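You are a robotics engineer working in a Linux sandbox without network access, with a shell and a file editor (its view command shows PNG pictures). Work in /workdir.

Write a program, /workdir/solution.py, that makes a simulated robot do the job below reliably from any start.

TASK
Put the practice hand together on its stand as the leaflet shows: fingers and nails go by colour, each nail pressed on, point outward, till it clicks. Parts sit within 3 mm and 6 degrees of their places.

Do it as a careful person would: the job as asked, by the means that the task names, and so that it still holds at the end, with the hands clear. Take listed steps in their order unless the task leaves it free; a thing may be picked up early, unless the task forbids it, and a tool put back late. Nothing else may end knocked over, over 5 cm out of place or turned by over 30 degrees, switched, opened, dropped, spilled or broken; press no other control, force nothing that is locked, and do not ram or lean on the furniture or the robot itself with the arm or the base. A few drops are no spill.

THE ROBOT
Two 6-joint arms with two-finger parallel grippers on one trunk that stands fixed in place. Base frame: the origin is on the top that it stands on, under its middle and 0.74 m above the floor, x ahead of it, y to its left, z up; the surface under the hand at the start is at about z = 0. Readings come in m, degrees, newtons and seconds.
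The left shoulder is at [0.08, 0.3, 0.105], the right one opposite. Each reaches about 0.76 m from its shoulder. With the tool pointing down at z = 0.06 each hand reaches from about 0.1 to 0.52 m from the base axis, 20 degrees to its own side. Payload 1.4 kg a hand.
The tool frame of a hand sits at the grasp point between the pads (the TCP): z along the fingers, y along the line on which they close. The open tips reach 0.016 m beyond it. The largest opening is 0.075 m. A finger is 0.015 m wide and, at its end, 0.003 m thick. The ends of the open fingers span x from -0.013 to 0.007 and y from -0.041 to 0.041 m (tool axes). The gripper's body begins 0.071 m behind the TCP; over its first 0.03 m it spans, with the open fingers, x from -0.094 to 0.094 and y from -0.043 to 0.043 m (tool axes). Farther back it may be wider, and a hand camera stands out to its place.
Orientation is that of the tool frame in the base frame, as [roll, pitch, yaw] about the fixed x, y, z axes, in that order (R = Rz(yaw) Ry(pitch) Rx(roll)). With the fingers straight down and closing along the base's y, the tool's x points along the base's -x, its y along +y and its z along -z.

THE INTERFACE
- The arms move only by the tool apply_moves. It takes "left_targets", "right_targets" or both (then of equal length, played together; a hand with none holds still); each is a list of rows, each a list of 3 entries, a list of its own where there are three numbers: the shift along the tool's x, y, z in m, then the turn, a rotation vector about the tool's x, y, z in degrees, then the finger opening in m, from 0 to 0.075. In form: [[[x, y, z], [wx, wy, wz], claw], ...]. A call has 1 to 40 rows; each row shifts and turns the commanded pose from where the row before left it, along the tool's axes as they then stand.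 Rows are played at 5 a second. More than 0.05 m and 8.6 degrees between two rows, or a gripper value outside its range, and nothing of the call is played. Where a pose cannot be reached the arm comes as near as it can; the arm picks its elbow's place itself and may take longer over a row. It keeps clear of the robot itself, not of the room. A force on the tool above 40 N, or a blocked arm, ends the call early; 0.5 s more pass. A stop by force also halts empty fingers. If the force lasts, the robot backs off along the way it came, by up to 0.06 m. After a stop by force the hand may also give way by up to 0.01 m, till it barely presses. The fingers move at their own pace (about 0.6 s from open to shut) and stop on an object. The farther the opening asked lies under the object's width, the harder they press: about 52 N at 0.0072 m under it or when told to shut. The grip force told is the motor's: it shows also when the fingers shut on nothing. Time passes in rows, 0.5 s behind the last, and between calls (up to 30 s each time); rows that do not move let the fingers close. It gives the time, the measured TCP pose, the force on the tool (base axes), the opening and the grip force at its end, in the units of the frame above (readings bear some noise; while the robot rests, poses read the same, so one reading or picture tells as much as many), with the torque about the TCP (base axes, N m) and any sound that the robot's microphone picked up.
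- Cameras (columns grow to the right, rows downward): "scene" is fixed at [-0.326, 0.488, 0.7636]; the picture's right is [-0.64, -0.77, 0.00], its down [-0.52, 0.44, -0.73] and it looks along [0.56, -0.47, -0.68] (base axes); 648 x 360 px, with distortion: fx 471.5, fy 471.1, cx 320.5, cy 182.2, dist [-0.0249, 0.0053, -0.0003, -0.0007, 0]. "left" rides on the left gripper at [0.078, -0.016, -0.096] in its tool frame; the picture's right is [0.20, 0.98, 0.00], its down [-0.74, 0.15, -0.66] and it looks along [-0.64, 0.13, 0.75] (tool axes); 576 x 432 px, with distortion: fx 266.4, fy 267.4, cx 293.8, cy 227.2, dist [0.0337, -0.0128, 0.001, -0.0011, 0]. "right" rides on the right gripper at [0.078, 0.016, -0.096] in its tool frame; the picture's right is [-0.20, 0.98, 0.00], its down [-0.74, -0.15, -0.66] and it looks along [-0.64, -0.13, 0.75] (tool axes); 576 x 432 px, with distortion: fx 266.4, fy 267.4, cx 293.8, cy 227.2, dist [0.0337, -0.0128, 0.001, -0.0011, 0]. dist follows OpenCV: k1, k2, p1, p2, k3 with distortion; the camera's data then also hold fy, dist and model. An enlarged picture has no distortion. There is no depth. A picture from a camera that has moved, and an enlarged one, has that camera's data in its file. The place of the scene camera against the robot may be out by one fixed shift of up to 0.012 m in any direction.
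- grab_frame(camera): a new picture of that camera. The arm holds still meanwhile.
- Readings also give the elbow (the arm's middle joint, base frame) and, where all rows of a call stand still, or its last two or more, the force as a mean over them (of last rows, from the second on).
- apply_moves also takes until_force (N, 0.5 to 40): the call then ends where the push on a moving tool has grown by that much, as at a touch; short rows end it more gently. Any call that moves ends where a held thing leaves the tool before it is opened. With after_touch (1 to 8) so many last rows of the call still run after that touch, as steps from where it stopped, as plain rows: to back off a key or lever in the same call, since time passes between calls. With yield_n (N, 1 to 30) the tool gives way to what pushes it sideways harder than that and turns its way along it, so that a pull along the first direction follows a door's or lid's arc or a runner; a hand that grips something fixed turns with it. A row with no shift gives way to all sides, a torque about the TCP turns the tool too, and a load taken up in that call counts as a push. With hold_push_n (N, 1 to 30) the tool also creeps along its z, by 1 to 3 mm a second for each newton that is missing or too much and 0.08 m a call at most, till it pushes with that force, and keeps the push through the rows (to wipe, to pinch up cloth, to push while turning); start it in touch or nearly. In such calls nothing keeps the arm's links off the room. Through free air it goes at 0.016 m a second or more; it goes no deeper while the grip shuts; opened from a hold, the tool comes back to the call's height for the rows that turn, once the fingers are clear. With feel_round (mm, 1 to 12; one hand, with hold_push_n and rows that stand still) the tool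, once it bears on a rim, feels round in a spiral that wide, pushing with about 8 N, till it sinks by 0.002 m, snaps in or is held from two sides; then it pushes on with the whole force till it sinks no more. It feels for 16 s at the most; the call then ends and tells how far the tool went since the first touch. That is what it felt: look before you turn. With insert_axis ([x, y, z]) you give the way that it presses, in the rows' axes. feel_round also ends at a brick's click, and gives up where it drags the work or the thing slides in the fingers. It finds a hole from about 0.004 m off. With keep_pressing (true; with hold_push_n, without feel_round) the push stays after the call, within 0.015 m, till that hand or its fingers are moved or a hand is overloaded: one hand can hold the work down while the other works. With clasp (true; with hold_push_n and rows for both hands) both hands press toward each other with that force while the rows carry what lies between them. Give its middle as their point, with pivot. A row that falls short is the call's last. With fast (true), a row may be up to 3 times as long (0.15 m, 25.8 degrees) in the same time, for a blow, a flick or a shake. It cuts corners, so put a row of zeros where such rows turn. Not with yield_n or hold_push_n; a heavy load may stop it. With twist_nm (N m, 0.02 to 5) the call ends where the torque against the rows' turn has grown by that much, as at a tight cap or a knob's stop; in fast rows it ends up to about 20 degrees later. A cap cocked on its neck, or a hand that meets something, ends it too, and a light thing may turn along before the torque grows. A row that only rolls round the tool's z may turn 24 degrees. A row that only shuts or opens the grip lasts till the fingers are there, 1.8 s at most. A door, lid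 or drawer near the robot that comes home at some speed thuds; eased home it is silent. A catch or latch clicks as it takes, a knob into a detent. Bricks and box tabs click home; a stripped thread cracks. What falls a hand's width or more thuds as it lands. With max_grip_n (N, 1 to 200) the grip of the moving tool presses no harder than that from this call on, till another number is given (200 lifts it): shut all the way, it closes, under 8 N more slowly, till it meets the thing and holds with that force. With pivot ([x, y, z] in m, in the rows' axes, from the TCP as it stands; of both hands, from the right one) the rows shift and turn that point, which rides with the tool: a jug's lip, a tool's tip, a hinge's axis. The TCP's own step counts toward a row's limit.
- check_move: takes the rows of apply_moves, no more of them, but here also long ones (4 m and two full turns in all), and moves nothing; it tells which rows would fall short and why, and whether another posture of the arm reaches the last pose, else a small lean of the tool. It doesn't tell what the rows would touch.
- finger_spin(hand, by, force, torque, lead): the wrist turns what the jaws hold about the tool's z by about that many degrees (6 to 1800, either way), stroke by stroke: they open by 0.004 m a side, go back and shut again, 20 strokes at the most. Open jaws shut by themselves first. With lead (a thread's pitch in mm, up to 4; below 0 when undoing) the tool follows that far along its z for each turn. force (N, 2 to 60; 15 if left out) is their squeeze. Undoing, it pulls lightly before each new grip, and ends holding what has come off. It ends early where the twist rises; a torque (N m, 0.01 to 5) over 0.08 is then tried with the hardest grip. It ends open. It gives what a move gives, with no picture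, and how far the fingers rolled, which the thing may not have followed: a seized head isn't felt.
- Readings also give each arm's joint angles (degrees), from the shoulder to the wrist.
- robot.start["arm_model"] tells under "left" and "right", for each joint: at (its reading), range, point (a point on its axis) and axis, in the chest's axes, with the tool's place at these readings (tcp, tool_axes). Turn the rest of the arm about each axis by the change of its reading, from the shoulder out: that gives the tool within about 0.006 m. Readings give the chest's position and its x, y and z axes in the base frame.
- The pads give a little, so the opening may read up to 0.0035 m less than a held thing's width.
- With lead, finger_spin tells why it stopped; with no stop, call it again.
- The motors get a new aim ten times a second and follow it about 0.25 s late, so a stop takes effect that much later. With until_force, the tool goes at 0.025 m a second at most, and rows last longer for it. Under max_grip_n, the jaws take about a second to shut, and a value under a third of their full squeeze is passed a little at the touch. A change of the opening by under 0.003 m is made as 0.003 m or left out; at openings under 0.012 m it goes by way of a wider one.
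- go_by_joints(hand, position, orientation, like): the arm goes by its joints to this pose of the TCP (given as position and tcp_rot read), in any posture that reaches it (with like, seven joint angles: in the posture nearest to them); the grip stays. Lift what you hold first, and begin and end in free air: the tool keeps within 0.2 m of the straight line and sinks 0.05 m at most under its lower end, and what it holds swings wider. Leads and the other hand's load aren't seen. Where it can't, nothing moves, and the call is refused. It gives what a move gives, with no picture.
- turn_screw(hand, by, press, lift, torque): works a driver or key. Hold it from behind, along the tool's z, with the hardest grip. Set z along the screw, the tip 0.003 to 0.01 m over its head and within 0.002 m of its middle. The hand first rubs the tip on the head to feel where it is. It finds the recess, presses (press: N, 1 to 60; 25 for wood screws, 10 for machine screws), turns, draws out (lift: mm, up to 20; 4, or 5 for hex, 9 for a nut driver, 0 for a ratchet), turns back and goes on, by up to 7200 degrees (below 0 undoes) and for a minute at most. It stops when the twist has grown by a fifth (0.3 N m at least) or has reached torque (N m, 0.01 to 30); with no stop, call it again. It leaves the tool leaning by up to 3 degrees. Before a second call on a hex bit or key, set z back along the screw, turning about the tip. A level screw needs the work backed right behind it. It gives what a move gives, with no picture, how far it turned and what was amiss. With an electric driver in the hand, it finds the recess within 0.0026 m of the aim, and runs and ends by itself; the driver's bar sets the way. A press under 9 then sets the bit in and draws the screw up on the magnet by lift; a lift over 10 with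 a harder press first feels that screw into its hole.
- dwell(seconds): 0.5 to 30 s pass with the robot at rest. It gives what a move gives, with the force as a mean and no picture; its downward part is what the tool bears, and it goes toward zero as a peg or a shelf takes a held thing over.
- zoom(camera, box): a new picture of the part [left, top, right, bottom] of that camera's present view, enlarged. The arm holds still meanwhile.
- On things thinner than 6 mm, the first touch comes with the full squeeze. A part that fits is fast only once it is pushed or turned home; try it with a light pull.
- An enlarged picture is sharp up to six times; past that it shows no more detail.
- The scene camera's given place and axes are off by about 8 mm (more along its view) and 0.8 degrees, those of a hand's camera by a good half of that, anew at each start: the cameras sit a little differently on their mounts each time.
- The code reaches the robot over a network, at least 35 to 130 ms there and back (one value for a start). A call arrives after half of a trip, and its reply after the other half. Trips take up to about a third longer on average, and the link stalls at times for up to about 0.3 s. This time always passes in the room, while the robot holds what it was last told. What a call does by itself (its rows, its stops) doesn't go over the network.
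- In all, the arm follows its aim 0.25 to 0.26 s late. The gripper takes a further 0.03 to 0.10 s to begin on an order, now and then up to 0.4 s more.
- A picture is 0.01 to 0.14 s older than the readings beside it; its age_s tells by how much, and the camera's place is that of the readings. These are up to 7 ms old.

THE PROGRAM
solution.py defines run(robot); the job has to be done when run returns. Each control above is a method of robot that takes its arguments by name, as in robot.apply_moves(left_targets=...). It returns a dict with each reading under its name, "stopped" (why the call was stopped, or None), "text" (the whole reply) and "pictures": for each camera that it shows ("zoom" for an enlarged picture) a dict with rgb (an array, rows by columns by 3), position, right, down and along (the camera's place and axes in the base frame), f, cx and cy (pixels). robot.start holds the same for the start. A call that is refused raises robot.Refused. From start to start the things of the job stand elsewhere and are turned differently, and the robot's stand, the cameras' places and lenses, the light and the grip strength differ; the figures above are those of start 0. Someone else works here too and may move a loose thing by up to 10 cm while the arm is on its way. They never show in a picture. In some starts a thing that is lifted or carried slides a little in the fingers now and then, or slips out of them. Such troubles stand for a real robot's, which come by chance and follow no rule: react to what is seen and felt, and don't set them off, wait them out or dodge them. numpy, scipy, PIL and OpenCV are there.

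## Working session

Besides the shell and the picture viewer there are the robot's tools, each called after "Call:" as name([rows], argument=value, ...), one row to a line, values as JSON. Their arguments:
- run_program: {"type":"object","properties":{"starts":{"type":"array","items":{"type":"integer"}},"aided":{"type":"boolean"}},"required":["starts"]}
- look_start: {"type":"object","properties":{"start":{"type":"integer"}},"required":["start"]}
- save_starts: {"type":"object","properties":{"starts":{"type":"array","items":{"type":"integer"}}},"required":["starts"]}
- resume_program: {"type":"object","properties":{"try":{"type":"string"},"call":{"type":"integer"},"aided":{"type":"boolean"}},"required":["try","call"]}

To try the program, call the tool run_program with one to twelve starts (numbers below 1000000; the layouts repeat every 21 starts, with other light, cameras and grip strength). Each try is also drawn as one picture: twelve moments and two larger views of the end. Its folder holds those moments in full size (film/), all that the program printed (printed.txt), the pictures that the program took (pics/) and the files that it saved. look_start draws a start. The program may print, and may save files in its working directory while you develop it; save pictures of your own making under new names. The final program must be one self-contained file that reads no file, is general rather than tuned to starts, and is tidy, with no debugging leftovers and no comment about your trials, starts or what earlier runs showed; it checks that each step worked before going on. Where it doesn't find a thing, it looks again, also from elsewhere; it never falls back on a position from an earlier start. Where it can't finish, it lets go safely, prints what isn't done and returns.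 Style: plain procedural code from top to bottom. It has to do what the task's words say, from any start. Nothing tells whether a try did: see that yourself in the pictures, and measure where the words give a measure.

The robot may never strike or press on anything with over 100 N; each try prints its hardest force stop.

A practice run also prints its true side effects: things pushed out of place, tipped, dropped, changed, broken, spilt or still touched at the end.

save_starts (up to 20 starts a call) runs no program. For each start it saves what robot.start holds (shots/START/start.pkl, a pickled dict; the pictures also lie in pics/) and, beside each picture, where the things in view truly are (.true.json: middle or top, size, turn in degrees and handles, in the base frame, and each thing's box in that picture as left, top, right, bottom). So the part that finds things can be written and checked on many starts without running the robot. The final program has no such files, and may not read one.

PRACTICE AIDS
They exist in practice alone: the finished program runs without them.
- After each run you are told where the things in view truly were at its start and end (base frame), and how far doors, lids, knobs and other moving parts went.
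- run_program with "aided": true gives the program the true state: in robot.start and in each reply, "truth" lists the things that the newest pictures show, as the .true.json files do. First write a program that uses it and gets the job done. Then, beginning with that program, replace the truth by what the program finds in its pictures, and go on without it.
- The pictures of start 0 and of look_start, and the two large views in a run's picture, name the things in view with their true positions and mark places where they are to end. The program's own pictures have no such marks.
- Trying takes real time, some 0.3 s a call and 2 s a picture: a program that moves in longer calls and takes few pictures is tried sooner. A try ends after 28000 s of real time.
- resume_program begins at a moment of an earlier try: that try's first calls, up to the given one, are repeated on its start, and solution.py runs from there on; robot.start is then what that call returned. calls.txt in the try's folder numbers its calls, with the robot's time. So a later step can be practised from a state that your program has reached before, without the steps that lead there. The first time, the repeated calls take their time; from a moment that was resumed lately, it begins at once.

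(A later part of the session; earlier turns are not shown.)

```bash
cd /workdir; ls; wc -l src/*.py; cat build.py; cat hx.py; cat sol_dev.py; cat st.sh pre.sh
```

```text
__pycache__
ba1.py
ba2.py
ba3.py
ba4.py
ba5.py
ba6.py
build.py
cal1.py
cal2.py
col1.py
core.py
dev.py
e.py
e1.py
e2.py
ed.py
ex.py
f1.py
f2.py
g1.py
g2.py
hl1.py
hx.py
kin.py
lab.py
lf1.py
lf2.py
lg.sh
ls2.py
ls_truth.py
m_fing.py
m_nail.py
m_nail2.py
m_palm.py
m_palm2.py
m_stand.py
mock.py
mont.py
n1.py
n2.py
n3.py
n4.py
n5.py
n6.py
n7.py
o1.py
o10.py
o11.py
o12.py
o2.py
o3.py
o4.py
o5.py
o6.py
o7.py
o8.py
o9.py
off.py
p1.py
p2.py
p3.py
p4.py
p5.py
pics
pr1.py
pre.sh
r2.py
r_fing.py
refine.py
rp1.py
runs
shots
sl.sh
sol_chain.py
sol_dev.py
sol_nails.py
sol_palm.py
solution.py
src
src_033
src_037
src_040
src_041
src_042
src_049
src_old1
src_old2
src_old3
st.sh
start0
sv1.py
t1.py
t10.py
t11.py
t2.py
t3.py
t4.py
t5.py
t6.py
t7.py
t8.py
t9.py
v
   137 src/10_geometry.py
   222 src/20_shapes.py
   100 src/30_arm.py
   125 src/40_filter.py
   278 src/50_seeing.py
   219 src/60_moving.py
   187 src/70_room.py
   125 src/74_spotting.py
   309 src/75_finding.py
   146 src/80_planning.py
   301 src/85_handling.py
   175 src/86_helping.py
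    55 src/90_job.py
   184 src/95_run.py
  2563 total
import glob,sys
s=''.join(open(f).read() for f in sorted(glob.glob('/workdir/src/*.py'))).rstrip()+'\n'
open('/workdir/v/all.py','w').write(s)
if len(sys.argv)>1:open(sys.argv[1],'w').write(s)
"dev harness: the program's source plus logging"
import glob,os,sys,time,pickle
SRC=os.environ.get('SRC','/workdir/src')
exec(compile(''.join(open(f).read() for f in sorted(glob.glob(SRC+'/*.py'))),'/workdir/v/all.py','exec'),globals())
np.set_printoptions(precision=1,suppress=True,linewidth=200)
H=Record(misses=[],calls=0,n=0,truth={},t=0,log=None,save=True,views=[],quiet=False,force=6,pull=2)
def say(*a):
    if H.log is None:H.log=open('log.txt','w')
    print('[%.0f]'%H.t,*a,file=H.log,flush=True)
def gap_to_shape(b,p):return gap_to_solids(b.shape.solids,p)
def mmdeg(v):return np.r_[v[:3]/MM,v[3:]/DEG]
class Spy:
    def __init__(s,r):s.r=r;s.start=r.start;s.Refused=r.Refused;s.note(r.start)
    def note(s,r):
        for o in r.get('truth') or []:H.truth[o['name']]=o
        H.t=r.get('t',H.t);return r
    def __getattr__(s,k):
        def f(**kw):
            H.calls+=1;r=s.note(getattr(s.r,k)(**kw))
            if r.get('stopped'):say('STOPPED',r['stopped'])
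            for l in r['text'].split('\n'):
                if not l.startswith(('left_','right_','t:','chest','left joints allow','right joints allow')) and k not in('zoom','grab_frame') and l.strip() and l!=r.get('stopped'):say('TEXT',l[:200])
            return r
        return f
def overlay(job,view,body,pose,col=(0,255,255),im=None):
    if im is None:im=np.ascontiguousarray((255*view.image[:,:,::-1]**.75).astype(np.uint8))
    line=outline(job,view,body,pose)
    for u in project(view,carry(pose,line.points)):cv2.circle(im,tuple(int(round(x*8)) for x in u),9,col,-1,cv2.LINE_AA,3)
    return im
_fit=fit_outline
def fit_outline(job,view,body,expected,prior,start=None):
    f=_fit(job,view,body,expected,prior,start)
    if H.quiet:return f
    H.n+=1
    if f:say('fit',H.n,view.camera.name,body.name,'m%.2f n%d s%.1f'%(f.match,f.count,f.surprise),mmdeg(step_between(view.pose@expected,view.pose@f.pose)))
    else:say('fit',H.n,view.camera.name,body.name,None)
    if H.save:
        im=overlay(job,view,body,expected,(255,0,0))
        if f:overlay(job,view,body,f.pose,im=im)
        cv2.imwrite('f%03d.jpg'%H.n,im)
        if f and H.save==2:pickle.dump(dict(image=(view.image*255+.5).astype(np.uint8),focal=view.focal,centre=view.centre,size=view.size,pose=view.pose,name=body.name,rel=f.pose,match=f.match,held=body.hand is not None),open('f%03d.pkl'%H.n,'wb'))
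    return f
def snap(job,camera,points=None,margin=.02):
    v=take_view(job,camera) if points is None else view_of(job,camera,np.array(points),margin);H.n+=1
    cv2.imwrite('f%03d.jpg'%H.n,(255*v.image[:,:,::-1]**.75).astype(np.uint8));say('snap',H.n);return v
def tname(b):return {'stand':'hand stand','holder':'tip holder','palm':'practice palm','leaflet':'leaflet'}.get(b.kind) or b.colour+(' almond nail' if b.kind=='nail' else ' ball thumb' if b.colour=='red' else ' ball finger')
def tpose(b):
    o=H.truth[tname(b)];T=shift(*o['centre'])@spin(Z,o['yaw']*DEG)
    if b.kind=='nail':return T@(spin(X,-o['tilt']*DEG) if o['tilt']<35 else spin(Y,o['tilt']*DEG))
    T=T@shift(z=-o['size'][2]/2)
    if b.kind=='palm':return T@shift(.0072,.0029)
    if b.kind=='finger':return T@shift(0,-o['size'][1]/2+.0064)
    return T
def tdiff(b):return mmdeg(step_between(tpose(b),place_of(b)))

def jump(job,arm,T):
    q=readings_for(arm,T);assert joint_room(q)>-.05,q/DEG
    return follow(job,arm,sweep(arm,arm.q,q))
def _pack(v,job):
    if isinstance(v,Record):
        for i,a in enumerate(job.arms):
            if v is a:return ('@arm',i)
        for i,b in enumerate(job.bodies):
            if v is b:return ('@body',i)
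        return ('@rec',{k:_pack(x,job) for k,x in vars(v).items() if not callable(x)})
    if isinstance(v,list):return [_pack(x,job) for x in v]
    if isinstance(v,dict):return {k:_pack(x,job) for k,x in v.items() if k not in('pictures','arm_model')}
    return v
def _unpack(v,job):
    if isinstance(v,tuple) and len(v)==2 and isinstance(v[0],str) and v[0][:1]=='@':
        return job.arms[v[1]] if v[0]=='@arm' else job.bodies[v[1]] if v[0]=='@body' else Record(**_unpack(v[1],job))
    if isinstance(v,list):return [_unpack(x,job) for x in v]
    if isinstance(v,dict):return {k:_unpack(x,job) for k,x in v.items()}
    return v
def checkpoint(job):
    np.save('misses.npy',np.array(H.misses))
    d=lambda r,skip:{k:_pack(v,job) for k,v in vars(r).items() if k not in skip}
    pickle.dump(dict(job=d(job,('robot','bodies','arms')),arms=[d(a,()) for a in job.arms],bodies=[d(b,('shape',)) for b in job.bodies],truth=H.truth,n=H.n),open('ck%d.pkl'%H.calls,'wb'));say('CHECKPOINT',H.calls)
def restore(robot,path):
    s=pickle.load(open('/workdir/runs/'+path,'rb'))
    job=new_job(Record(start=pickle.load(open('/workdir/shots/0/start.pkl','rb'))));job.robot=robot and Spy(robot)
    for r,d in zip([job]+job.arms+job.bodies,[s['job']]+s['arms']+s['bodies']):vars(r).update(_unpack(d,job))
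    H.truth=s['truth'];H.n=s['n'];H.calls=int(path.split('ck')[-1][:-4]);return job
def hull_table(job):
    pts=[corners_of(b) for b in job.parts+[job.stand,job.holder] if b.pose is not None]+[np.array([[.06,.4,0],[.06,-.4,0],[0,0,0]])]
    r,c=cells_of(np.vstack(pts),FINE);m=np.zeros(map_points(FINE).shape[:2],np.uint8)
    cv2.fillConvexPoly(m,cv2.convexHull(np.c_[c,r].astype(np.int32)),1);job.table=cv2.dilate(m,disc(25)[1])>0;job.known[:]=True
    if job.palm.pose[0,3]>.65:P=map_points(FINE);job.table=(P[...,1]<.36)&(P[...,1]>-.42)&(P[...,0]>0)
def tr(b):
    if tname(b) not in H.truth:return ''
    o=H.truth[tname(b)];return 'T %s yaw %d tilt %d'%(np.array(o['centre'])*1000,o['yaw'],o['tilt'])
def euler(P):return np.r_[P[:3,3]/MM,Rotation.from_matrix(P[:3,:3]).as_euler('ZXY',degrees=True)]
def toff(b):
    if b.parent is None or tname(b) not in H.truth or tname(b.parent) not in H.truth:return ''
    o=H.truth[tname(b)];S=tpose(b.parent)@b.seat;P=tpose(b)
    return 'TRUE off %s tilt %d'%(mmdeg(step_between(np.eye(4),inverse(S)@P))[[0,1,2,5]],o['tilt'])
H.obs=[];_learn=learn;_note=note_joints
def learn(job,camera,body,seen,information):
    a=camera.hand
    if a is not None and camera.kind=='camera':H.obs.append(dict(side=a.side,q=a.q.copy(),play=a.play,ways=getattr(a,'ways',np.zeros(6)).copy(),name=body.name,kind=body.kind,seen=seen,info=information,held=body.hand is not None,n=H.n,t=H.t,load=a.load and a.load.name,
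        true=tpose(body) if body.kind!='jaws' and tname(body) in H.truth else None,nominal=camera.nominal,mount=camera.pose.copy(),aim=a.aim.copy()))
    _learn(job,camera,body,seen,information)
def note_joints(job,arm,path):
    w=getattr(arm,'ways',np.zeros(6));b=arm.q
    for q in np.atleast_2d(path):w=np.clip(w+(q-b)/(.15*DEG),-1,1);b=q
    arm.ways=w;_note(job,arm,path)
def dump():pickle.dump(H.obs,open('obs.pkl','wb'))
_survey=survey
def survey(job,view):
    q=H.quiet;H.quiet=True;_survey(job,view);H.quiet=q;H.n+=1
    im=np.ascontiguousarray((255*view.image[:,:,::-1]**.75).astype(np.uint8))
    for b in job.things:
        if b.pose is not None:overlay(job,view,b,inverse(view.pose)@place_of(b),(0,255,255) if b.likeness else (0,0,255),im)
    cv2.imwrite('f%03d.jpg'%H.n,im)
    say('survey',H.n,view.camera.name,' '.join('--' if b.pose is None else '%d'%length(tdiff(b)[:2]) if tname(b) in H.truth else '?' for b in job.things))
_fv=fit_views
def fit_views(*a):
    q=H.quiet;H.quiet=True;r=_fv(*a);H.quiet=q;return r
def show(job,view,body,guess):
    if H.save:H.n+=1;cv2.imwrite('f%03d.jpg'%H.n,overlay(job,view,body,inverse(view.pose)@guess.pose));say('guessed',H.n,guess.fit and 'm%.2f n%d'%(guess.fit.match,guess.fit.count))
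_print=print
def print(*a,**k):
    if k.get('file') is not None or H.log is None:_print(*a,**k)
def startup(robot):
    job=new_job(Spy(robot))
    for arm in job.arms:persist(job,wake,arm,3)
    persist(job,take_stock,job.things,2)
    for arm in job.arms:persist(job,learn_arm,arm,2)
    checkpoint(job);return job
def keep_view(view,body,name):
    pickle.dump(dict(image=(view.image*255+.5).astype(np.uint8),focal=view.focal,centre=view.centre,size=view.size,pose=view.pose,cam=view.camera.name,gains=view.camera.gains,brightness=view.camera.brightness,name=body.name,guess=body.pose,truth=H.truth.get(tname(body))),open(name,'wb'))
import sys; sys.path.insert(0,'/workdir')
import hx,traceback
def run(robot):
    try:hx.run(hx.Spy(robot))
    except Exception:hx.say('EXC',traceback.format_exc()[-1200:])
    hx.say('END calls',hx.H.calls,'cpu',hx.time.process_time())
#!/bin/bash
# st.sh run : setbacks and outcome per start
for d in runs/$1_start*; do echo "== ${d##*start} $(grep -a 'END calls' $d/log.txt | cut -c1-30)"; grep -a "SETBACK\|FAILED\|EXC" $d/log.txt | sed 's/^\[[0-9]*\] //; s/ TRUE.*//; s/SETBACK //; s/the //g' | cut -c1-60 | sort | uniq -c | sort -rn | awk '{$1=$1; printf "%s; ", $0}'; echo; grep -a "review.*nail" $d/log.txt | grep -a TRUE | awk '{c=$3; t[c]=$NF} END{for(k in t)printf "%s t%s ",k,t[k]; print ""}'; done
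#!/bin/bash
# pre.sh run start from to [width]
grep -av "guessed\|renewed\|glimpse\|survey\| force \|stops so\|CHECK\|peek${6:+\|$6}" runs/$1_start$2/log.txt | awk -F'[][]' -v a=$3 -v b=$4 '$2>=a && $2<=b' | sed 's/seated False clicked False//; s/advance \([a-z ]*\) \[.*\] *T/adv T/; s/  */ /g; s/\[ /[/g; s/ \]/]/g; s/\(\.[0-9][0-9]\)[0-9]*/\1/g; s/\(fit [0-9]*\) [a-z]* \([a-z ]* m[^ ]* n[^ ]* s[^ ]*\).*/\1 \2/; s/; the commanded.*//; s/STOPPED stopped in//' | cut -c1-${5:-120} | uniq
```

```bash
cd /workdir; cat src/85_handling.py src/86_helping.py src/95_run.py
```

```text
# ---------------------------------------------------------------- handling

def reaches(arm, tool):
    return joint_room(readings_for(arm, tool)) > -JOINT_RESERVE / 2


def above(arm, tool, height):
    """A pose straight above a tool pose, or one drawn back from there where the arm cannot reach that."""
    ways = [raised(tool @ shift(z=-share * height), (1 - 0.7 * share) * height) for share in (0, 0.35, 0.7, 1)]
    return next((way for way in ways if reaches(arm, way)), tool)


def come_over(job, arm, body, tool):
    """Travel to above a tool pose for a part."""
    park(job, other_arm(job, arm))
    arm.tried = tool
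    low = above(arm, tool, HANDLING[body.kind].rise)
    travel(job, arm, path_through(arm, [above(arm, low, 0.025)])[0])


def rise(job, arm, height):
    """Lift the tool straight, or by shoulder and elbow where a joint's limit forbids that."""
    tools = line_between(tool_pose(arm), above(arm, tool_pose(arm), height), 0.008)
    path = readings_for(arm, tools)
    if len(path) < 2 or joint_room(path).min() < -JOINT_RESERVE:
        slopes = point_slopes(arm, TIP)[Z] * (0, 1, 1, 0, 0, 0)
        path = np.linspace(arm.q, np.clip(arm.q + height * slopes / (slopes @ slopes), JOINT_LOW, JOINT_HIGH), 6)[1:]
    follow(job, arm, path)


def expect(job, arm, body):
    """Look at a thing that the next move depends on, if it should show."""
    if len(marks_in_view(job, arm.camera, body).points) < 12 or look_at(job, arm.camera, body):
        return
    loosen(job, body, spread(4, 4, 1, 1, 1, 2))
    if not look_at(job, arm.camera, body, least_match=0.7):
        body.seen = False
        raise Setback(f"the {body.name} is not where it was")


def check_load(job, arm):
    """Measure how a part lies in the jaws, where it may have slid or swung. If that fails, it is to be put down."""
    body = arm.load
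    for slide in (1, 4):
        loosen(job, body, slide * spread(0.8, 0.05, 0.8, 0.6, 3, 0.3), PAD)
        if look_at(job, arm.camera, body, least_match=0.45 + 0.06 * slide):
            return True
    arm.misses += 50
    return False


def shut_on(job, arm, body, least, most, squeeze):
    """Shut the jaws on a part, and see that they stop within a range of openings."""
    arm.gape = arm.grip
    set_opening(job, arm, 0.0, squeeze)
    say('shut', arm.opening * 1000, tr(body))
    if not least < arm.opening < most:
        body.seen = False
        raise Setback(f"the jaws missed the {body.name}")
    arm.width, arm.misses, body.seated, body.clicked = arm.opening, 0, False, False
    attach(job, body, arm, spread(0.8, 0.5, 0.8, 6, 3, 3))


def square_up(body, site):
    """Take in that the pads have turned and shifted a part until a site of it lies evenly between them."""
    across = (body.pose @ site)[:3, Y]
    turn = np.cross(across, (0, np.sign(across[Y]), 0))
    body.pose = nudged(shift(*PAD), np.r_[0, 0, 0, turn]) @ shift(*-PAD) @ body.pose
    body.pose = shift(y=-(body.pose @ site)[Y, 3]) @ body.pose


def take_hold(job, arm, body, width):
    """Take a part across its middle, where it is about so wide."""
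    shut_on(job, arm, body, 0.7 * width - 2 * MM, width + 4 * MM, HANDLING[body.kind].squeeze)
    middle = carry(inverse(body.pose), [PAD])[0] * (0, 1, 0) + middle_of(body) * (0, 0, 1)
    body.pose = shift(y=-carry(body.pose, [middle])[0, Y]) @ body.pose
    if body.kind == "palm":
        square_up(body, shift(*middle) @ spin(Z, np.pi / 2))
        body.shape = palm_shape(arm.opening / MM)


def reach_down(job, arm, body, grasp, opening, short):
    """Bring the jaws by eye to a pose in a part's frame. Over a short last stretch they may touch it."""
    arm.grip, job.handled = opening, job.handled + 1
    come_over(job, arm, body, body.pose @ grasp)
    expect(job, arm, body)
    glide(job, arm, above(arm, body.pose @ grasp, HANDLING[body.kind].rise))
    look_at(job, arm.camera, body)
    glide(job, arm, raised(body.pose @ grasp, short + MM), 0.006)
    home_in(job, arm, PAD, carry(body.pose @ grasp, [PAD])[0], 0.5 * MM if short or body.kind == "nail" else MM, short)
    if short:
        sink(job, arm, short)


def pick(job, arm, body, grasp, width):
    reach_down(job, arm, body, grasp, opening_for(width), 0)
    take_hold(job, arm, body, width)
    rise(job, arm, HANDLING[body.kind].rise)
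    check_load(job, arm)


def let_go(job, arm):
    """Open the jaws, rise clear of the part and see how it lies."""
    body = arm.load
    set_opening(job, arm, min(arm.width + (0.02 if body.kind == "palm" else 0.009), arm.gape))
    detach(job, arm, np.zeros(6))
    loosen(job, body, spread(1, 1, 2, 4, 4, 3), spot_at(arm, PAD))
    review(job, arm, body)


def review(job, arm, body):
    """Rise clear of a part that was worked on, and look at it."""
    rise(job, arm, HANDLING[body.kind].rise)
    set_opening(job, arm, max(arm.grip, 0.05))
    body.seen = look_at(job, arm.camera, body, least_match=0.75 if body.kind == "nail" else 0.55)
    if body.seen:
        body.seated = in_seat(body)
        say('review', body.name, mmdeg(offset_of(body)), toff(body))
        settle(job, body)


def put_down(job, arm, spot):
    """Put the load down at a pose, unless it swings so far on the way that another has to be chosen."""
    body, held = arm.load, arm.load.pose
    come_over(job, arm, body, spot @ inverse(held))
    check_load(job, arm)
    if length(step_between(held, body.pose)[3:]) < 10 * DEG:
        glide(job, arm, raised(spot @ inverse(body.pose), 0.015))
        lower_load(job, arm)


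def lower_load(job, arm):
    """Set the load down on whatever lies straight below it."""
    def room_below():
        points = np.vstack([corners_of(arm.load), carry(tool_pose(arm), jaw_points(arm.opening))])
        return (points[:, Z] - heights[cells_of(points, FINE)]).min()

    heights = survey_room(job).heights
    glide(job, arm, raised(tool_pose(arm), 4 * MM - room_below()), 0.006)
    sink(job, arm, room_below() + MM)
    let_go(job, arm)


def share_in_view(job, arm, q, body):
    """What share of a body's marks, the sharp ones counting most, an arm's camera would see at joint angles."""
    present, arm.q = arm.q, q
    line = marks_in_view(job, arm.camera, body)
    arm.q = present
    return np.sum(line.noise ** -2.0) / sum(part.count * part.noise ** -2 for part in body.shape.marks)


def approach_seat(job, arm, seat):
    """Come over a seat, on the way looking at its parent from a place where the load does not hide it."""
    body = arm.load
    park(job, other_arm(job, arm))
    loosen(job, body.parent, spread(0.7, 0.7, 0, 0, 0, 0.4))
    steps = job.random.uniform(-1, 1, (400, 6)) * spread(110, 110, 20, 15, 15, 20) * np.linspace(0, 1, 400)[:, None] ** 0.6
    q = readings_for(arm, raised(nudged(place_of(body.parent) @ seat @ inverse(body.pose), steps), 0.05))
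    usable = joint_room(q) > 0
    usable[usable] = travel_gaps(job, survey_room(job), arm, q[usable])[0] > 0.012
    tried = np.flatnonzero(usable)[::usable.sum() // 50 + 1]
    if len(tried):
        shares = np.array([share_in_view(job, arm, q[k], body.parent) for k in tried])
        best = tried[np.argmax(np.sqrt(np.minimum(shares, 0.5)) - 2 * length(steps[tried, :3]) - 0.2 * length(steps[tried, 3:]))]
        say('peek', body.name, '%.2f' % shares[0], 'best %.0f' % (1000 * length(steps[best, :3])), '%.2f' % shares[tried == best][0])
        travel(job, arm, q[best])
        expect(job, arm, body.parent)
    come_over(job, arm, body, place_of(body.parent) @ seat @ inverse(body.pose))


def aim_at_seat(job, arm, seat):
    """Bring the held part from above its parent to just over a seat on it, by eye."""
    body = arm.load
    handling = HANDLING[body.kind]

    def goal():
        return place_of(body.parent) @ seat

    glide(job, arm, raised(goal() @ inverse(body.pose), handling.rise))
    if not check_load(job, arm):
        raise Setback(f"the {body.name} has shifted in the jaws")
    look_at(job, arm.camera, body.parent)
    glide(job, arm, raised(goal() @ inverse(body.pose), handling.hover + MM), 0.006)
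    for again in (True, False):
        key, drop = carry(body.pose, [handling.key])[0], 3.5 * MM
        home_in(job, arm, key, carry(raised(goal(), handling.hover - drop), [handling.key])[0], 0.25 * MM, drop)
        if again:
            look_at(job, arm.camera, body.parent)
    return key


def offset_of(body):
    """How far a part is shifted and turned from its seat, in the seat's axes."""
    key = shift(*HANDLING[body.kind].key)
    return step_between(key, inverse(seat_of(body)) @ place_of(body) @ key)


def in_seat(body):
    if body.parent is None or body.parent.pose is None:
        return False
    offset = offset_of(body)
    highest = 5 * MM if body.kind == "nail" and not body.clicked else 6.5 * MM
    return length(offset[:2]) < 4 * MM and offset[Z] < highest and length(offset[3:5]) < 14 * DEG


def set_in(job, arm, seat):
    """Lower the held palm onto its pins, or the held finger into its socket; where it sticks, try a little aside."""
    body = arm.load
    inward = 0.7 * (body.kind == "finger")
    for across, along in ((0, 0), (0, -1.8), (0, 1.8), (1.8, 0), (-1.8, 0), (0, -3.6)):
        key = aim_at_seat(job, arm, seat @ shift(across * MM, (along - inward) * MM))
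        sink(job, arm, 8 * MM)
        glide(job, arm, raised(place_of(body.parent) @ seat @ inverse(body.pose), -MM), 0.003, free=False)
        press(job, arm, key, (3, 6))
        if body.kind == "finger":
            loosen(job, body, spread(1, 0.1, 1, 1, 5, 1), PAD)
            look_at(job, arm.camera, body)
        say('set in', across, along, mmdeg(offset_of(body)), toff(body))
        if offset_of(body)[Z] < 8 * MM:
            let_go(job, arm)
            return
        loosen(job, body.parent, spread(1, 1, 0, 0, 0, 0.5))
        glide(job, arm, raised(place_of(body.parent) @ seat @ inverse(body.pose), HANDLING[body.kind].rise), 0.006, free=False)
    raise Setback(f"the {body.name} did not go in")


def press_on(job, arm, seat):
    """Press the held nail's tab into its finger's slot, trying a little to each side if it stands on the rim."""
    body = arm.load
    for across, along in ((0, 0), (0, 0), (0.7, 0), (-0.7, 0), (0, 0.8), (0, -0.8)):
        key = aim_at_seat(job, arm, shift(across * MM, along * MM) @ seat)
        sink(job, arm, offset_of(body)[Z] - TAB_DEPTH * MM + MM)
        say('before', mmdeg(offset_of(body)), toff(body))
        if length(offset_of(body)[:2]) > 1.3 * MM + np.hypot(across, along) * MM and not body.clicked:
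            continue
        press(job, arm, key, (3, 6, 10, 14, 18, 22))
        say('pressed', across, along, body.clicked, mmdeg(offset_of(body)), toff(body))
        if not body.clicked and in_seat(body) and offset_of(body)[Z] < 4.3 * MM:
            press(job, arm, key, (10, 20, 26, 30, 34))
            say('harder', body.clicked, mmdeg(offset_of(body)), toff(body))
        if body.clicked or in_seat(body) and offset_of(body)[Z] < 4.3 * MM:
            let_go(job, arm)
            return
        loosen(job, body.parent, spread(0.2, 0.2, 0.1, 0.3, 0.3, 0.5))
    raise Setback(f"the {body.name} did not go in")


def press_home(job, body):
    """Push a nail that stands in its slot down until it clicks, with the shut jaws right over its tab.

    Their end keeps the nail level where it lies flat along the nail's back; else a corner has to do.
    """
    turns, tilts, leans = combinations((-90, 90), np.arange(-45, 46, 9), np.arange(-32, 33, 4))
    tools = spin(Z, turns * DEG) @ spin(X, leans * DEG) @ DOWN @ spin(Y, tilts * DEG)
    ends = carry(tools, TIP + np.c_[1.1 + 5.5 * np.sign(-tilts), 1.5 * np.sign(-leans), 0 * tilts][:, None] * MM)[:, 0]
    tools = shift(0, TAB_MIDDLE * MM, NAIL_TOP * MM) @ spin(X, -1.5 * DEG) @ shift(*-ends.T) @ tools
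    room, costs = survey_room(job, [body]), 3 * (tilts != 0) + (tilts / 30) ** 2 + (leans / 20) ** 2
    costs = [costs + strain(room, arm, body, seat_of(body) @ tools, JOINT_RESERVE / 2, shut=True) for arm in job.arms]
    arm, tool = cheapest(job, np.array(costs), tools)
    say('press_home', arm.side, euler(tool))
    body.pose = nudged(body.pose, step_between(body.pose, seat_of(body)) * (0, 0, 0, 1, 1, 1))
    reach_down(job, arm, body, raised(tool, -MM), 0.0, 4 * MM)
    press(job, arm, TIP, (2, 5, 10, 15, 20, 24, 28, 32, 35))
    loosen(job, body, spread(0.5, 0.5, 3, 3, 3, 1))
    loosen(job, body.parent, spread(0.2, 0.2, 0.1, 0.3, 0.3, 1))
    review(job, arm, body)


def straighten(job, body):
    """Swivel a finger in its socket until it points the way it should."""
    grasps, room = grasps_of(body), survey_room(job, family_of(job, body))
    costs = [seat_costs(room, arm, body, grasps.tools, JOINT_RESERVE / 2)[2] + grasps.costs for arm in job.arms]
    arm, grasp = cheapest(job, np.array(costs), grasps.tools)
    reach_down(job, arm, body, grasp, opening_for(HANDLING["finger"].width), 0)
    look_at(job, arm.camera, body.parent)
    take_hold(job, arm, body, HANDLING["finger"].width)
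    check_load(job, arm)
    glide(job, arm, seat_of(body) @ inverse(body.pose), 0.003, free=False)
    home_in(job, arm, PAD, carry(seat_of(body) @ inverse(body.pose), [PAD])[0], 0.5 * MM)
    let_go(job, arm)


def deliver(job, plan, arm):
    """Seat the held part, or else put it down where a better grasp can take it."""
    body = arm.load
    grasp = inverse(body.pose)
    seating = seat_costs(plan.seat_room, arm, body, grasp[None], JOINT_RESERVE / 2)[:, 0]
    spots, resting = ways_down(plan, body)
    resting += strain(plan.room, arm, body, spots @ grasp, JOINT_RESERVE / 2) + 2 * length(spots[:, :3, 3] - place_of(body)[:3, 3])
    say('deliver', euler(grasp), 'seat', seating.min().round(1), 'rest', resting.min().round(1), euler(spots[resting.argmin()])[[0, 1, 4, 5]])
    if not np.isfinite(min(seating.min() + arm.misses, resting.min())):
        lower_load(job, arm)
    elif resting.min() < seating.min() + 2 * arm.misses:
        put_down(job, arm, spots[resting.argmin()])
    else:
        seat = seats_for(body)[0][seating.argmin()]
        arm.misses += 1
        approach_seat(job, arm, seat)
        (press_on if body.kind == "nail" else set_in)(job, arm, seat)


# ---------------------------------------------------------------- parts that lie badly

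def tab_grasps():
    """Tool poses that take a nail that lies on its back by its tab, and what each costs."""
    turns, tilts, leans = combinations((-90, 90), np.arange(-27, 28, 9), (-8, 0, 8))
    tools = shift(0, TAB_MIDDLE * MM, -MM) @ spin(Y, np.pi) @ jaw_poses(turns * DEG, tilts * DEG, leans * DEG, 0.01)
    return tools, (tilts / 20) ** 2 + (leans / 16) ** 2


def meeting(job, plan, giver, taker):
    """Where a held nail can change hands, low over the table, and the grasp by which it is then taken."""
    body, count = giver.load, 30000
    places = job.random.uniform((0.2, -0.12, 0.04), (0.5, 0.12, 0.12), (count, 3))
    poses = nudged(shift(*places.T), np.c_[0 * places, Rotation.random(count, random_state=job.random).as_rotvec()])
< truncated lines 318-346 >
    home_in(job, taker, PAD, carry(place_of(body) @ grasp, [PAD])[0], 0.5 * MM)
    take_hold(job, taker, body, HANDLING["nail"].width)
    giver.load = None
    set_opening(job, giver, (TAB_WIDTH + 2.5) * MM)
    glide(job, giver, tool_pose(giver) @ shift(z=-STANDOFF), 0.006)
    check_load(job, taker)


PINCH_DROP = 0.013
DRAG_FORCE = 12


def pinch_sites(body):
    """Frames in a part, with y across two sides that face away from each other; its width, and the most slant, at each."""
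    across, upright = spin(Z, np.pi / 2), spin(X, np.pi / 2)
    if body.kind == "palm":
        sites = [((x, y, 12), spin(Z, (angle + 90) * DEG), width, 55 if width < 10 else 35) for x, y, angle, width in PALM_PINCHES]
    elif body.kind == "finger":
        sites = [((0, share * SLOT_PLACES[body.colour], 7.7), turn, width, 35)
                 for share in (0.5, 0.7) for turn, width in ((across, 17), (upright, 15.4))]
    else:
        sites = [((0, 0, 1.5), np.eye(4), 27.7, 35), ((0, -2.5, 1), across, 15.3, 15),
                 ((0, TAB_MIDDLE, -3), across, TAB_WIDTH, 20), ((0, TAB_MIDDLE, 0.3), upright, 12.2, 15)]
    frames = [shift(*np.array(place) * MM) @ turn @ spin(Z, half) for place, turn, _, _ in sites for half in (0, np.pi)]
    widths, limits = np.repeat([site[2:] for site in sites], 2, 0).T
    return np.array(frames), widths * MM, limits * DEG


def gap_to_part(body, points):
    """How far points lie outside a part, where the palm's sockets and their slots count as outside."""
    gaps = gap_to_solids(body.shape.solids, points)
    for colour in COLOURS if body.kind == "palm" else ():
        x, y, _ = np.moveaxis(carry(inverse(seat_on_palm(colour)), points), -1, 0)
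        gaps = np.max([gaps, SOCKET_RADIUS * MM - np.hypot(x, y), np.minimum(SOCKET_MOUTH * MM / 2 - np.abs(x), y)], 0)
    return gaps


def pinch_merits(room, arm, body, tools, widths, openings, slants, limits):
    """The least of the margins by which pinches can be made, in mm or degrees; tools are in the part's frame."""
    q = readings_for(arm, np.array([body.pose, raised(body.pose, PINCH_DROP)])[:, None, None] @ tools)
    merits = joint_room(q).min(0) / DEG - 100
    usable = merits > -100
    tools, openings = tools[usable], openings[usable]
    widths, slants, limits = (each[usable] for each in np.broadcast_arrays(widths, slants, limits))
    bites = carry(tools, PAD + np.multiply.outer(widths / 2 - 2.5 * MM, [(0, -1, 0), (0, 1, 0)]))
    openings = np.array([openings, widths / np.cos(slants) + 7 * MM])
    jaws = carry(tools, jaw_points(openings))
    higher_tip = np.max([carry(body.pose, jaw)[..., Z].min(-1) for jaw in np.split(jaws[0], 2, 1)], 0)
    margins = np.array([merits[usable] + 100, clearance(room, arm, q[0, usable], openings[0])[0] / MM + 1,
                        gap_to_part(body, jaws).min((0, 2)) / MM, 0.5 - gap_to_part(body, bites).max(-1) / MM,
                        (0.8 * corners_of(body)[:, Z].max() - higher_tip) / MM, (limits - slants) / (10 * DEG)])
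    merits[usable] = -np.log(np.exp(-np.maximum(margins, -80)).sum(0))
    return merits


def best_pinch(job, room, arm, body):
    """Search every site for its best pinch, by keeping the better ones of many and varying them."""
    sites, widths, limits = (each[:, None] for each in pinch_sites(body))
    low, high = np.array([(-10 * MM, -6 * MM, -0.8, -0.8, -np.pi, 7 * MM), (10 * MM, 6 * MM, 0.8, 0.8, np.pi, 16 * MM)])
    trials = job.random.uniform(low, high, (len(sites), 1500, 6))
    for share in np.geomspace(0.15, 0.01, 12):
        along, up, turns, leans, tilts, spare = np.moveaxis(trials, -1, 0)
        slants = np.hypot(turns, leans)
        openings = np.minimum(widths / np.cos(slants) + spare, WIDE_OPEN)
        tools = sites @ shift(along, 0, up) @ spin(Z, turns) @ spin(X, leans) @ spin(Y, tilts + np.pi) @ shift(*-PAD)
        merits = pinch_merits(room, arm, body, tools, widths, openings, slants, limits)
        kept = np.take_along_axis(trials, np.argsort(-merits)[:, :12, None], 1)
        steps = job.random.normal(0, share, (len(sites), 240, 6)) * np.minimum(high - low, 1.2)
        trials = np.hstack([kept, np.clip(np.repeat(kept, 20, 1) + steps, low, high)])
    best = np.unravel_index(merits.argmax(), merits.shape)
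    return Record(arm=arm, merit=merits[best], site=sites[best[0], 0], grasp=tools[best], opening=openings[best])


def slide_for(job, room, body):
    """The shift along a clear stretch of table that brings a part nearest to an arm; None if there is little to gain."""
    angles, spans = combinations(np.arange(0, 360, 5) * DEG, np.linspace(0, 0.16, 9))
    slides = spans[:, None] * np.c_[np.cos(angles), np.sin(angles), 0 * spans]
    swept = carry(body.pose, body.shape.points) + np.multiply.outer(np.linspace(0.15, 1.1, 12), slides)[:, :, None]
    crowded = cv2.dilate(((room.heights > 0) | ~job.table).astype(np.uint8), disc(12 * MM / FINE)[1])
    distances = np.min([length(body.pose[:3, 3] + slides - arm.foot) for arm in job.arms], 0)
    costs = distances + 10 * crowded[cells_of(swept, FINE)].mean((0, 2))
    return slides[costs.argmin()] if costs.min() < distances[0] - 0.02 else None


def drag(job, plan, palm, slide):
    """Slide the palm to a better place, with a corner of the shut jaws pressed into one of its holes."""
    count, room = 20000, survey_room(job)
    turns, leans, rolls = job.random.uniform((-np.pi, 0, -np.pi), (np.pi, 62 * DEG, np.pi), (count, 3)).T
    tools = spin(Z, turns) @ spin(X, leans) @ spin(Z, rolls) @ DOWN
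    ends = carry(tools, jaw_points(0.0))
    ends = ends[np.arange(count), ends[..., Z].argmin(1)]
    tools = shift(0, job.random.choice(HOLES, count) * MM, (PALM_TOP - 2) * MM) @ shift(*-ends.T) @ tools
    along = shift(*np.outer(slide, (0, 0.5, 1)))[:, None] @ palm.pose @ tools
    costs = [strain(room, arm, palm, raised(along[0], 3 * MM), JOINT_RESERVE / 2, shut=True)
             + strain(plan.room, arm, palm, along[1:], JOINT_RESERVE / 2, shut=True).sum(0) for arm in job.arms]
    arm, tool = cheapest(job, costs + 4 * np.maximum(tools[:, Z, X], -0.5), tools)
    say('drag', arm.side, slide * 1000, euler(tool), tr(palm))
    reach_down(job, arm, palm, tool, 0.0, 6 * MM)
    start, palm.seen, job.stand.seen = tool_pose(arm), False, False
    push(job, arm, [start] * 2, TIP, -DRAG_FORCE * UP)
    say('pressed', tr(palm), spot_at(arm, TIP) * 1000)
    push(job, arm, line_between(start, shift(*slide) @ start, 0.005), TIP, -DRAG_FORCE * UP)
    say('dragged', tr(palm), spot_at(arm, TIP) * 1000)
    push(job, arm, [tool_pose(arm)] * 2, TIP, 0 * UP)
    assume(job, palm, shift(*(tool_pose(arm) - start)[:2, 3]) @ palm.pose, spread(25, 25, 1, 1, 1, 15))
    rise(job, arm, 0.04)


def pinch(job, plan, body):
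    """Pick up a part that no usual grasp reaches by any piece of it, just to put it down elsewhere."""
    best = max((best_pinch(job, plan.room, arm, body) for arm in job.arms), key=lambda each: each.merit)
    say('pinch', best.arm.side, 'merit %.1f opening %.0f' % (best.merit, best.opening * 1000), euler(best.grasp), carry(best.grasp, [PAD]) * 1000)
    doubtful = best.merit < 1.2 + len(best.arm.failures) / 2
    slide = slide_for(job, plan.room, body) if body is job.palm and doubtful else None
    if slide is not None:
        drag(job, plan, body, slide)
        return
    if best.merit < -1:
        raise Setback(f"the {body.name} is out of reach")
    arm = best.arm
    reach_down(job, arm, body, best.grasp, best.opening, PINCH_DROP if body.kind == "palm" else 0)
    say('down', mmdeg(step_between(body.pose @ best.grasp, tool_pose(arm))), tr(body))
    if spot_at(arm, PAD)[Z] - carry(body.pose @ best.grasp, [PAD])[0, Z] > 4 * MM:
        raise Setback(f"the jaws stand on the {body.name}")
    shut_on(job, arm, body, 2 * MM, best.opening, 50 if body.kind == "palm" else 25)
    square_up(body, best.site)
    arm.misses = 50
    rise(job, arm, HANDLING[body.kind].rise)
    check_load(job, arm)
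    say('lifted', tr(body), best.arm.opening * 1000)

# ---------------------------------------------------------------- the steps

STEP_TIME = 600
JOB_TIME = 2400


def advance(job, body):
    """Take the next step with a part. True once it is seen in its place."""
    if not any(body is each for each in job.things):
        return True
    job.part = body
    for each in (body.parent, body):
        if not each.seen and not each.hand:
            find(job, each)
    offset = offset_of(body)
    body.seated = in_seat(body) and not body.hand
    say('advance', body.name, mmdeg(offset), 'seated', body.seated, 'clicked', body.clicked, tr(body))
    if not body.seated:
        move(job, body)
    elif body.kind == "nail":
        (merge_nail if body.clicked else press_home)(job, body)
    elif offset[Z] > 3 * MM:
        move(job, body)
    elif body.kind == "finger" and abs(offset[5]) > 2 * DEG:
        straighten(job, body)
    else:
        return True
    return False


def merge_nail(job, nail):
    """From its click on, a nail is seen and handled as a part of its finger."""
    nail.parent.shape = finger_shape(nail.colour, inverse(nail.parent.pose) @ nail.pose)
    nail.pose, job.things = None, [body for body in job.things if body is not nail]


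def take_up(job, plan, body):
    """Pick up a part in the way that suits how it lies."""
    grasps, costs, width = plan.grasps, plan.held, HANDLING[body.kind].width
    if body.kind == "nail" and body.pose[Z, Z] < -0.5:
        (grasps, costs), width = tab_grasps(), TAB_WIDTH * MM
    costs = costs + np.array([strain(plan.room, arm, body, body.pose @ grasps) for arm in job.arms])
    if body.kind == "nail" and abs(body.pose[Z, X]) > 0.45 or not np.isfinite(costs).any():
        pinch(job, plan, body)
    else:
        arm, grasp = cheapest(job, costs, grasps)
        say('pick', arm.side, euler(grasp), 'cost %.1f' % costs.min())
        pick(job, arm, body, grasp, width)


def move(job, body):
    plan = plan_for(job, body)
    if not body.hand:
        take_up(job, plan, body)
    if not body.hand:
        return
    if body.kind == "nail" and body.pose[Z, Z] > 0.5 and body.hand.width < 2 * TAB_WIDTH * MM and body.hand.misses < 3:
        body.hand.misses += 1
        hand_over(job, plan, body.hand)
    deliver(job, plan, body.hand)


def recover(job):
    """Free the hands from whatever they touch."""
    for arm in job.arms:
        if arm.load is not None and (arm.load.clicked or in_seat(arm.load)):
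            let_go(job, arm)
        elif tool_pose(arm)[Z, 3] < 0.08:
            if arm.load is None and arm.grip == 0:
                set_opening(job, arm, arm.opening + 8 * MM)
            rise(job, arm, 0.03)


def persist(job, step, subject, tries):
    """Repeat a step until it reports that it is done, freeing the hands after each setback."""
    troubled, end = False, job.time + STEP_TIME
    for arm in job.arms:
        arm.failures = []
    for _ in range(tries):
        for arm in job.arms:
            arm.tried = None
        if job.time > end:
            break
        try:
            if troubled:
                troubled = False
                recover(job)
            if step(job, subject):
                return True
        except (Setback, job.robot.Refused) as setback:
            print(f"Setback: {setback}.")
            say('SETBACK', setback)
            troubled = True
            for arm in job.arms:
                arm.failures += [] if arm.tried is None else [arm.tried]
    return False


def wake(job, arm):
    """Draw an arm in without swinging it, find where its camera sits, and lift it above all that may stand about."""
    renew_aim(job, arm)
    pass_through(job, arm, [np.r_[arm.q[0], LOOKOUT[1:]]])
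    calibrate_camera(job, arm)
    pass_through(job, arm, [np.r_[arm.q[0], PERCH[1:]], parking(arm)])
    return True


def take_stock(job, things):
    """Look about until all things have been glimpsed. The leaflet is the one that the arms must know of."""
    return any(all(body.pose is not None for body in things) for _ in search(job, None)) or job.leaflet.pose is not None


def learn_arm(job, arm):
    """Learn an arm's errors by looking at the same things in several postures, first from afar."""
    landmarks = [body for body in [job.stand, job.palm] + job.fingers if body.pose is not None]
    nearest = sorted(landmarks, key=lambda body: abs(length(body.pose[:3, 3] - arm.foot) - 0.33))[:3]
    used = []
    park(job, other_arm(job, arm))
    for body, distance in zip(nearest + nearest, (0.33, 0.26, 0.22, 0.22, 0.22)):
        direction = take_vantage(job, arm, corners_of(body), distance, used)
        if direction is not None:
            used.append(direction)
            survey(job, wide_view(job, arm.camera, 1))
            look_at(job, arm.camera, body)
    return True


def check_hand(job, parts):
    """Look over the parts on the stand from two sides. What does not show in its place counts as unseen."""
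    used, unseen = [], list(parts)
    for body in parts:
        loosen(job, body, spread(0.5, 0.5, 0.5, 0.5, 0.5, 1.5))
    for _ in range(2):
        camera = go_to_look(job, np.vstack([corners_of(body) for body in parts]), 0.22, used, 55 * DEG)
        for body in parts:
            if look_at(job, camera, body):
                unseen = [each for each in unseen if each is not body]
    for body in unseen:
        body.seen = False
    return True


def clear_away(job, arm):
    if arm.load is not None:
        plan = plan_for(job, arm.load)
        arm.misses = np.inf
        deliver(job, plan, arm)
    park(job, arm)
    return True


def assemble(job):
    """Put each part in its place in the leaflet's order. Returns those that are."""
    done = []
    for body in job.parts:
        if body is job.palm or any(body.parent is each for each in done):
            if persist(job, advance, body, 24 if job.time < JOB_TIME else 1):
                done.append(body)
                say('DONE', body.name, toff(body))
            else:
                say('FAILED', body.name, toff(body))
                for arm in job.arms:
                    persist(job, clear_away, arm, 3)
            checkpoint(job)
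    return done


def run(robot):
    job, done = new_job(robot), []
    if all(persist(job, wake, arm, 3) for arm in job.arms) and persist(job, take_stock, job.things, 2):
        for arm in job.arms:
            persist(job, learn_arm, arm, 2)
        checkpoint(job)
        for _ in range(4):
            handled = job.handled
            done = assemble(job)
            if not done or job.handled == handled or job.time > JOB_TIME:
                break
            persist(job, check_hand, [body for body in done if body.pose is not None], 2)
    for arm in job.arms:
        persist(job, clear_away, arm, 3)
    missing = [body.name for body in job.parts if not any(body is each for each in done)]
    print("Not in place: " + ", ".join(missing) + "." if missing else "The hand is together.")
```

```bash
cd /workdir; grep -n "say(\|show(\|H\.\|checkpoint(" src/*.py | cut -c1-170
```

```text
src/60_moving.py:55:        say('REFUSED', refusal)
src/60_moving.py:59:    say('renewed', arm.side, ((arm.aim - arm.q) / DEG).round(2).tolist())
src/60_moving.py:114:        H.misses.append(np.r_[np.abs(arm.q - start).max(), miss, arm.lead, arm.band, start, path[-1], arm.aim, arm.q, H.t])
src/60_moving.py:116:            say('DESYNC', arm.side, mmdeg(miss), 'at', arm.q / DEG)
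src/60_moving.py:209:        say(' force', force, moved * 1000)
src/75_finding.py:160:        say('glimpse', body.name, '%.2f' % score, guess.sound, guess.fit and '%.2f %d' % (guess.fit.match, guess.fit.count), euler(guess.pose))
src/75_finding.py:215:def pins_show(view, pose):
src/75_finding.py:249:            told = [each for each in guesses if body is not job.stand or job.palm.seated or pins_show(view, each.pose)]
src/75_finding.py:252:        say('examine', body.name, clear, '%.2f lead %.2f' % (guess.score, guess.lead), euler(guess.pose), tr(body))
src/75_finding.py:253:        show(job, view, body, guess)
src/85_handling.py:58:    say('shut', arm.opening * 1000, tr(body))
src/85_handling.py:120:        say('review', body.name, mmdeg(offset_of(body)), toff(body))
src/85_handling.py:167:        say('peek', body.name, '%.2f' % shares[0], 'best %.0f' % (1000 * length(steps[best, :3])), '%.2f' % shares[tried == best][0])
src/85_handling.py:220:        say('set in', across, along, mmdeg(offset_of(body)), toff(body))
src/85_handling.py:235:        say('before', mmdeg(offset_of(body)), toff(body))
src/85_handling.py:239:        say('pressed', across, along, body.clicked, mmdeg(offset_of(body)), toff(body))
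src/85_handling.py:242:            say('harder', body.clicked, mmdeg(offset_of(body)), toff(body))
src/85_handling.py:262:    say('press_home', arm.side, euler(tool))
src/85_handling.py:292:    say('deliver', euler(grasp), 'seat', seating.min().round(1), 'rest', resting.min().round(1), euler(spots[resting.argmin()])[[0, 1, 4, 5]])
src/86_helping.py:142:    say('drag', arm.side, slide * 1000, euler(tool), tr(palm))
src/86_helping.py:146:    say('pressed', tr(palm), spot_at(arm, TIP) * 1000)
src/86_helping.py:148:    say('dragged', tr(palm), spot_at(arm, TIP) * 1000)
src/86_helping.py:157:    say('pinch', best.arm.side, 'merit %.1f opening %.0f' % (best.merit, best.opening * 1000), euler(best.grasp), carry(best.grasp, [PAD]) * 1000)
src/86_helping.py:167:    say('down', mmdeg(step_between(body.pose @ best.grasp, tool_pose(arm))), tr(body))
src/86_helping.py:175:    say('lifted', tr(body), best.arm.opening * 1000)
src/95_run.py:18:    say('advance', body.name, mmdeg(offset), 'seated', body.seated, 'clicked', body.clicked, tr(body))
src/95_run.py:48:        say('pick', arm.side, euler(grasp), 'cost %.1f' % costs.min())
src/95_run.py:93:            say('SETBACK', setback)
src/95_run.py:160:                say('DONE', body.name, toff(body))
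src/95_run.py:162:                say('FAILED', body.name, toff(body))
src/95_run.py:165:            checkpoint(job)
src/95_run.py:174:        checkpoint(job)
```

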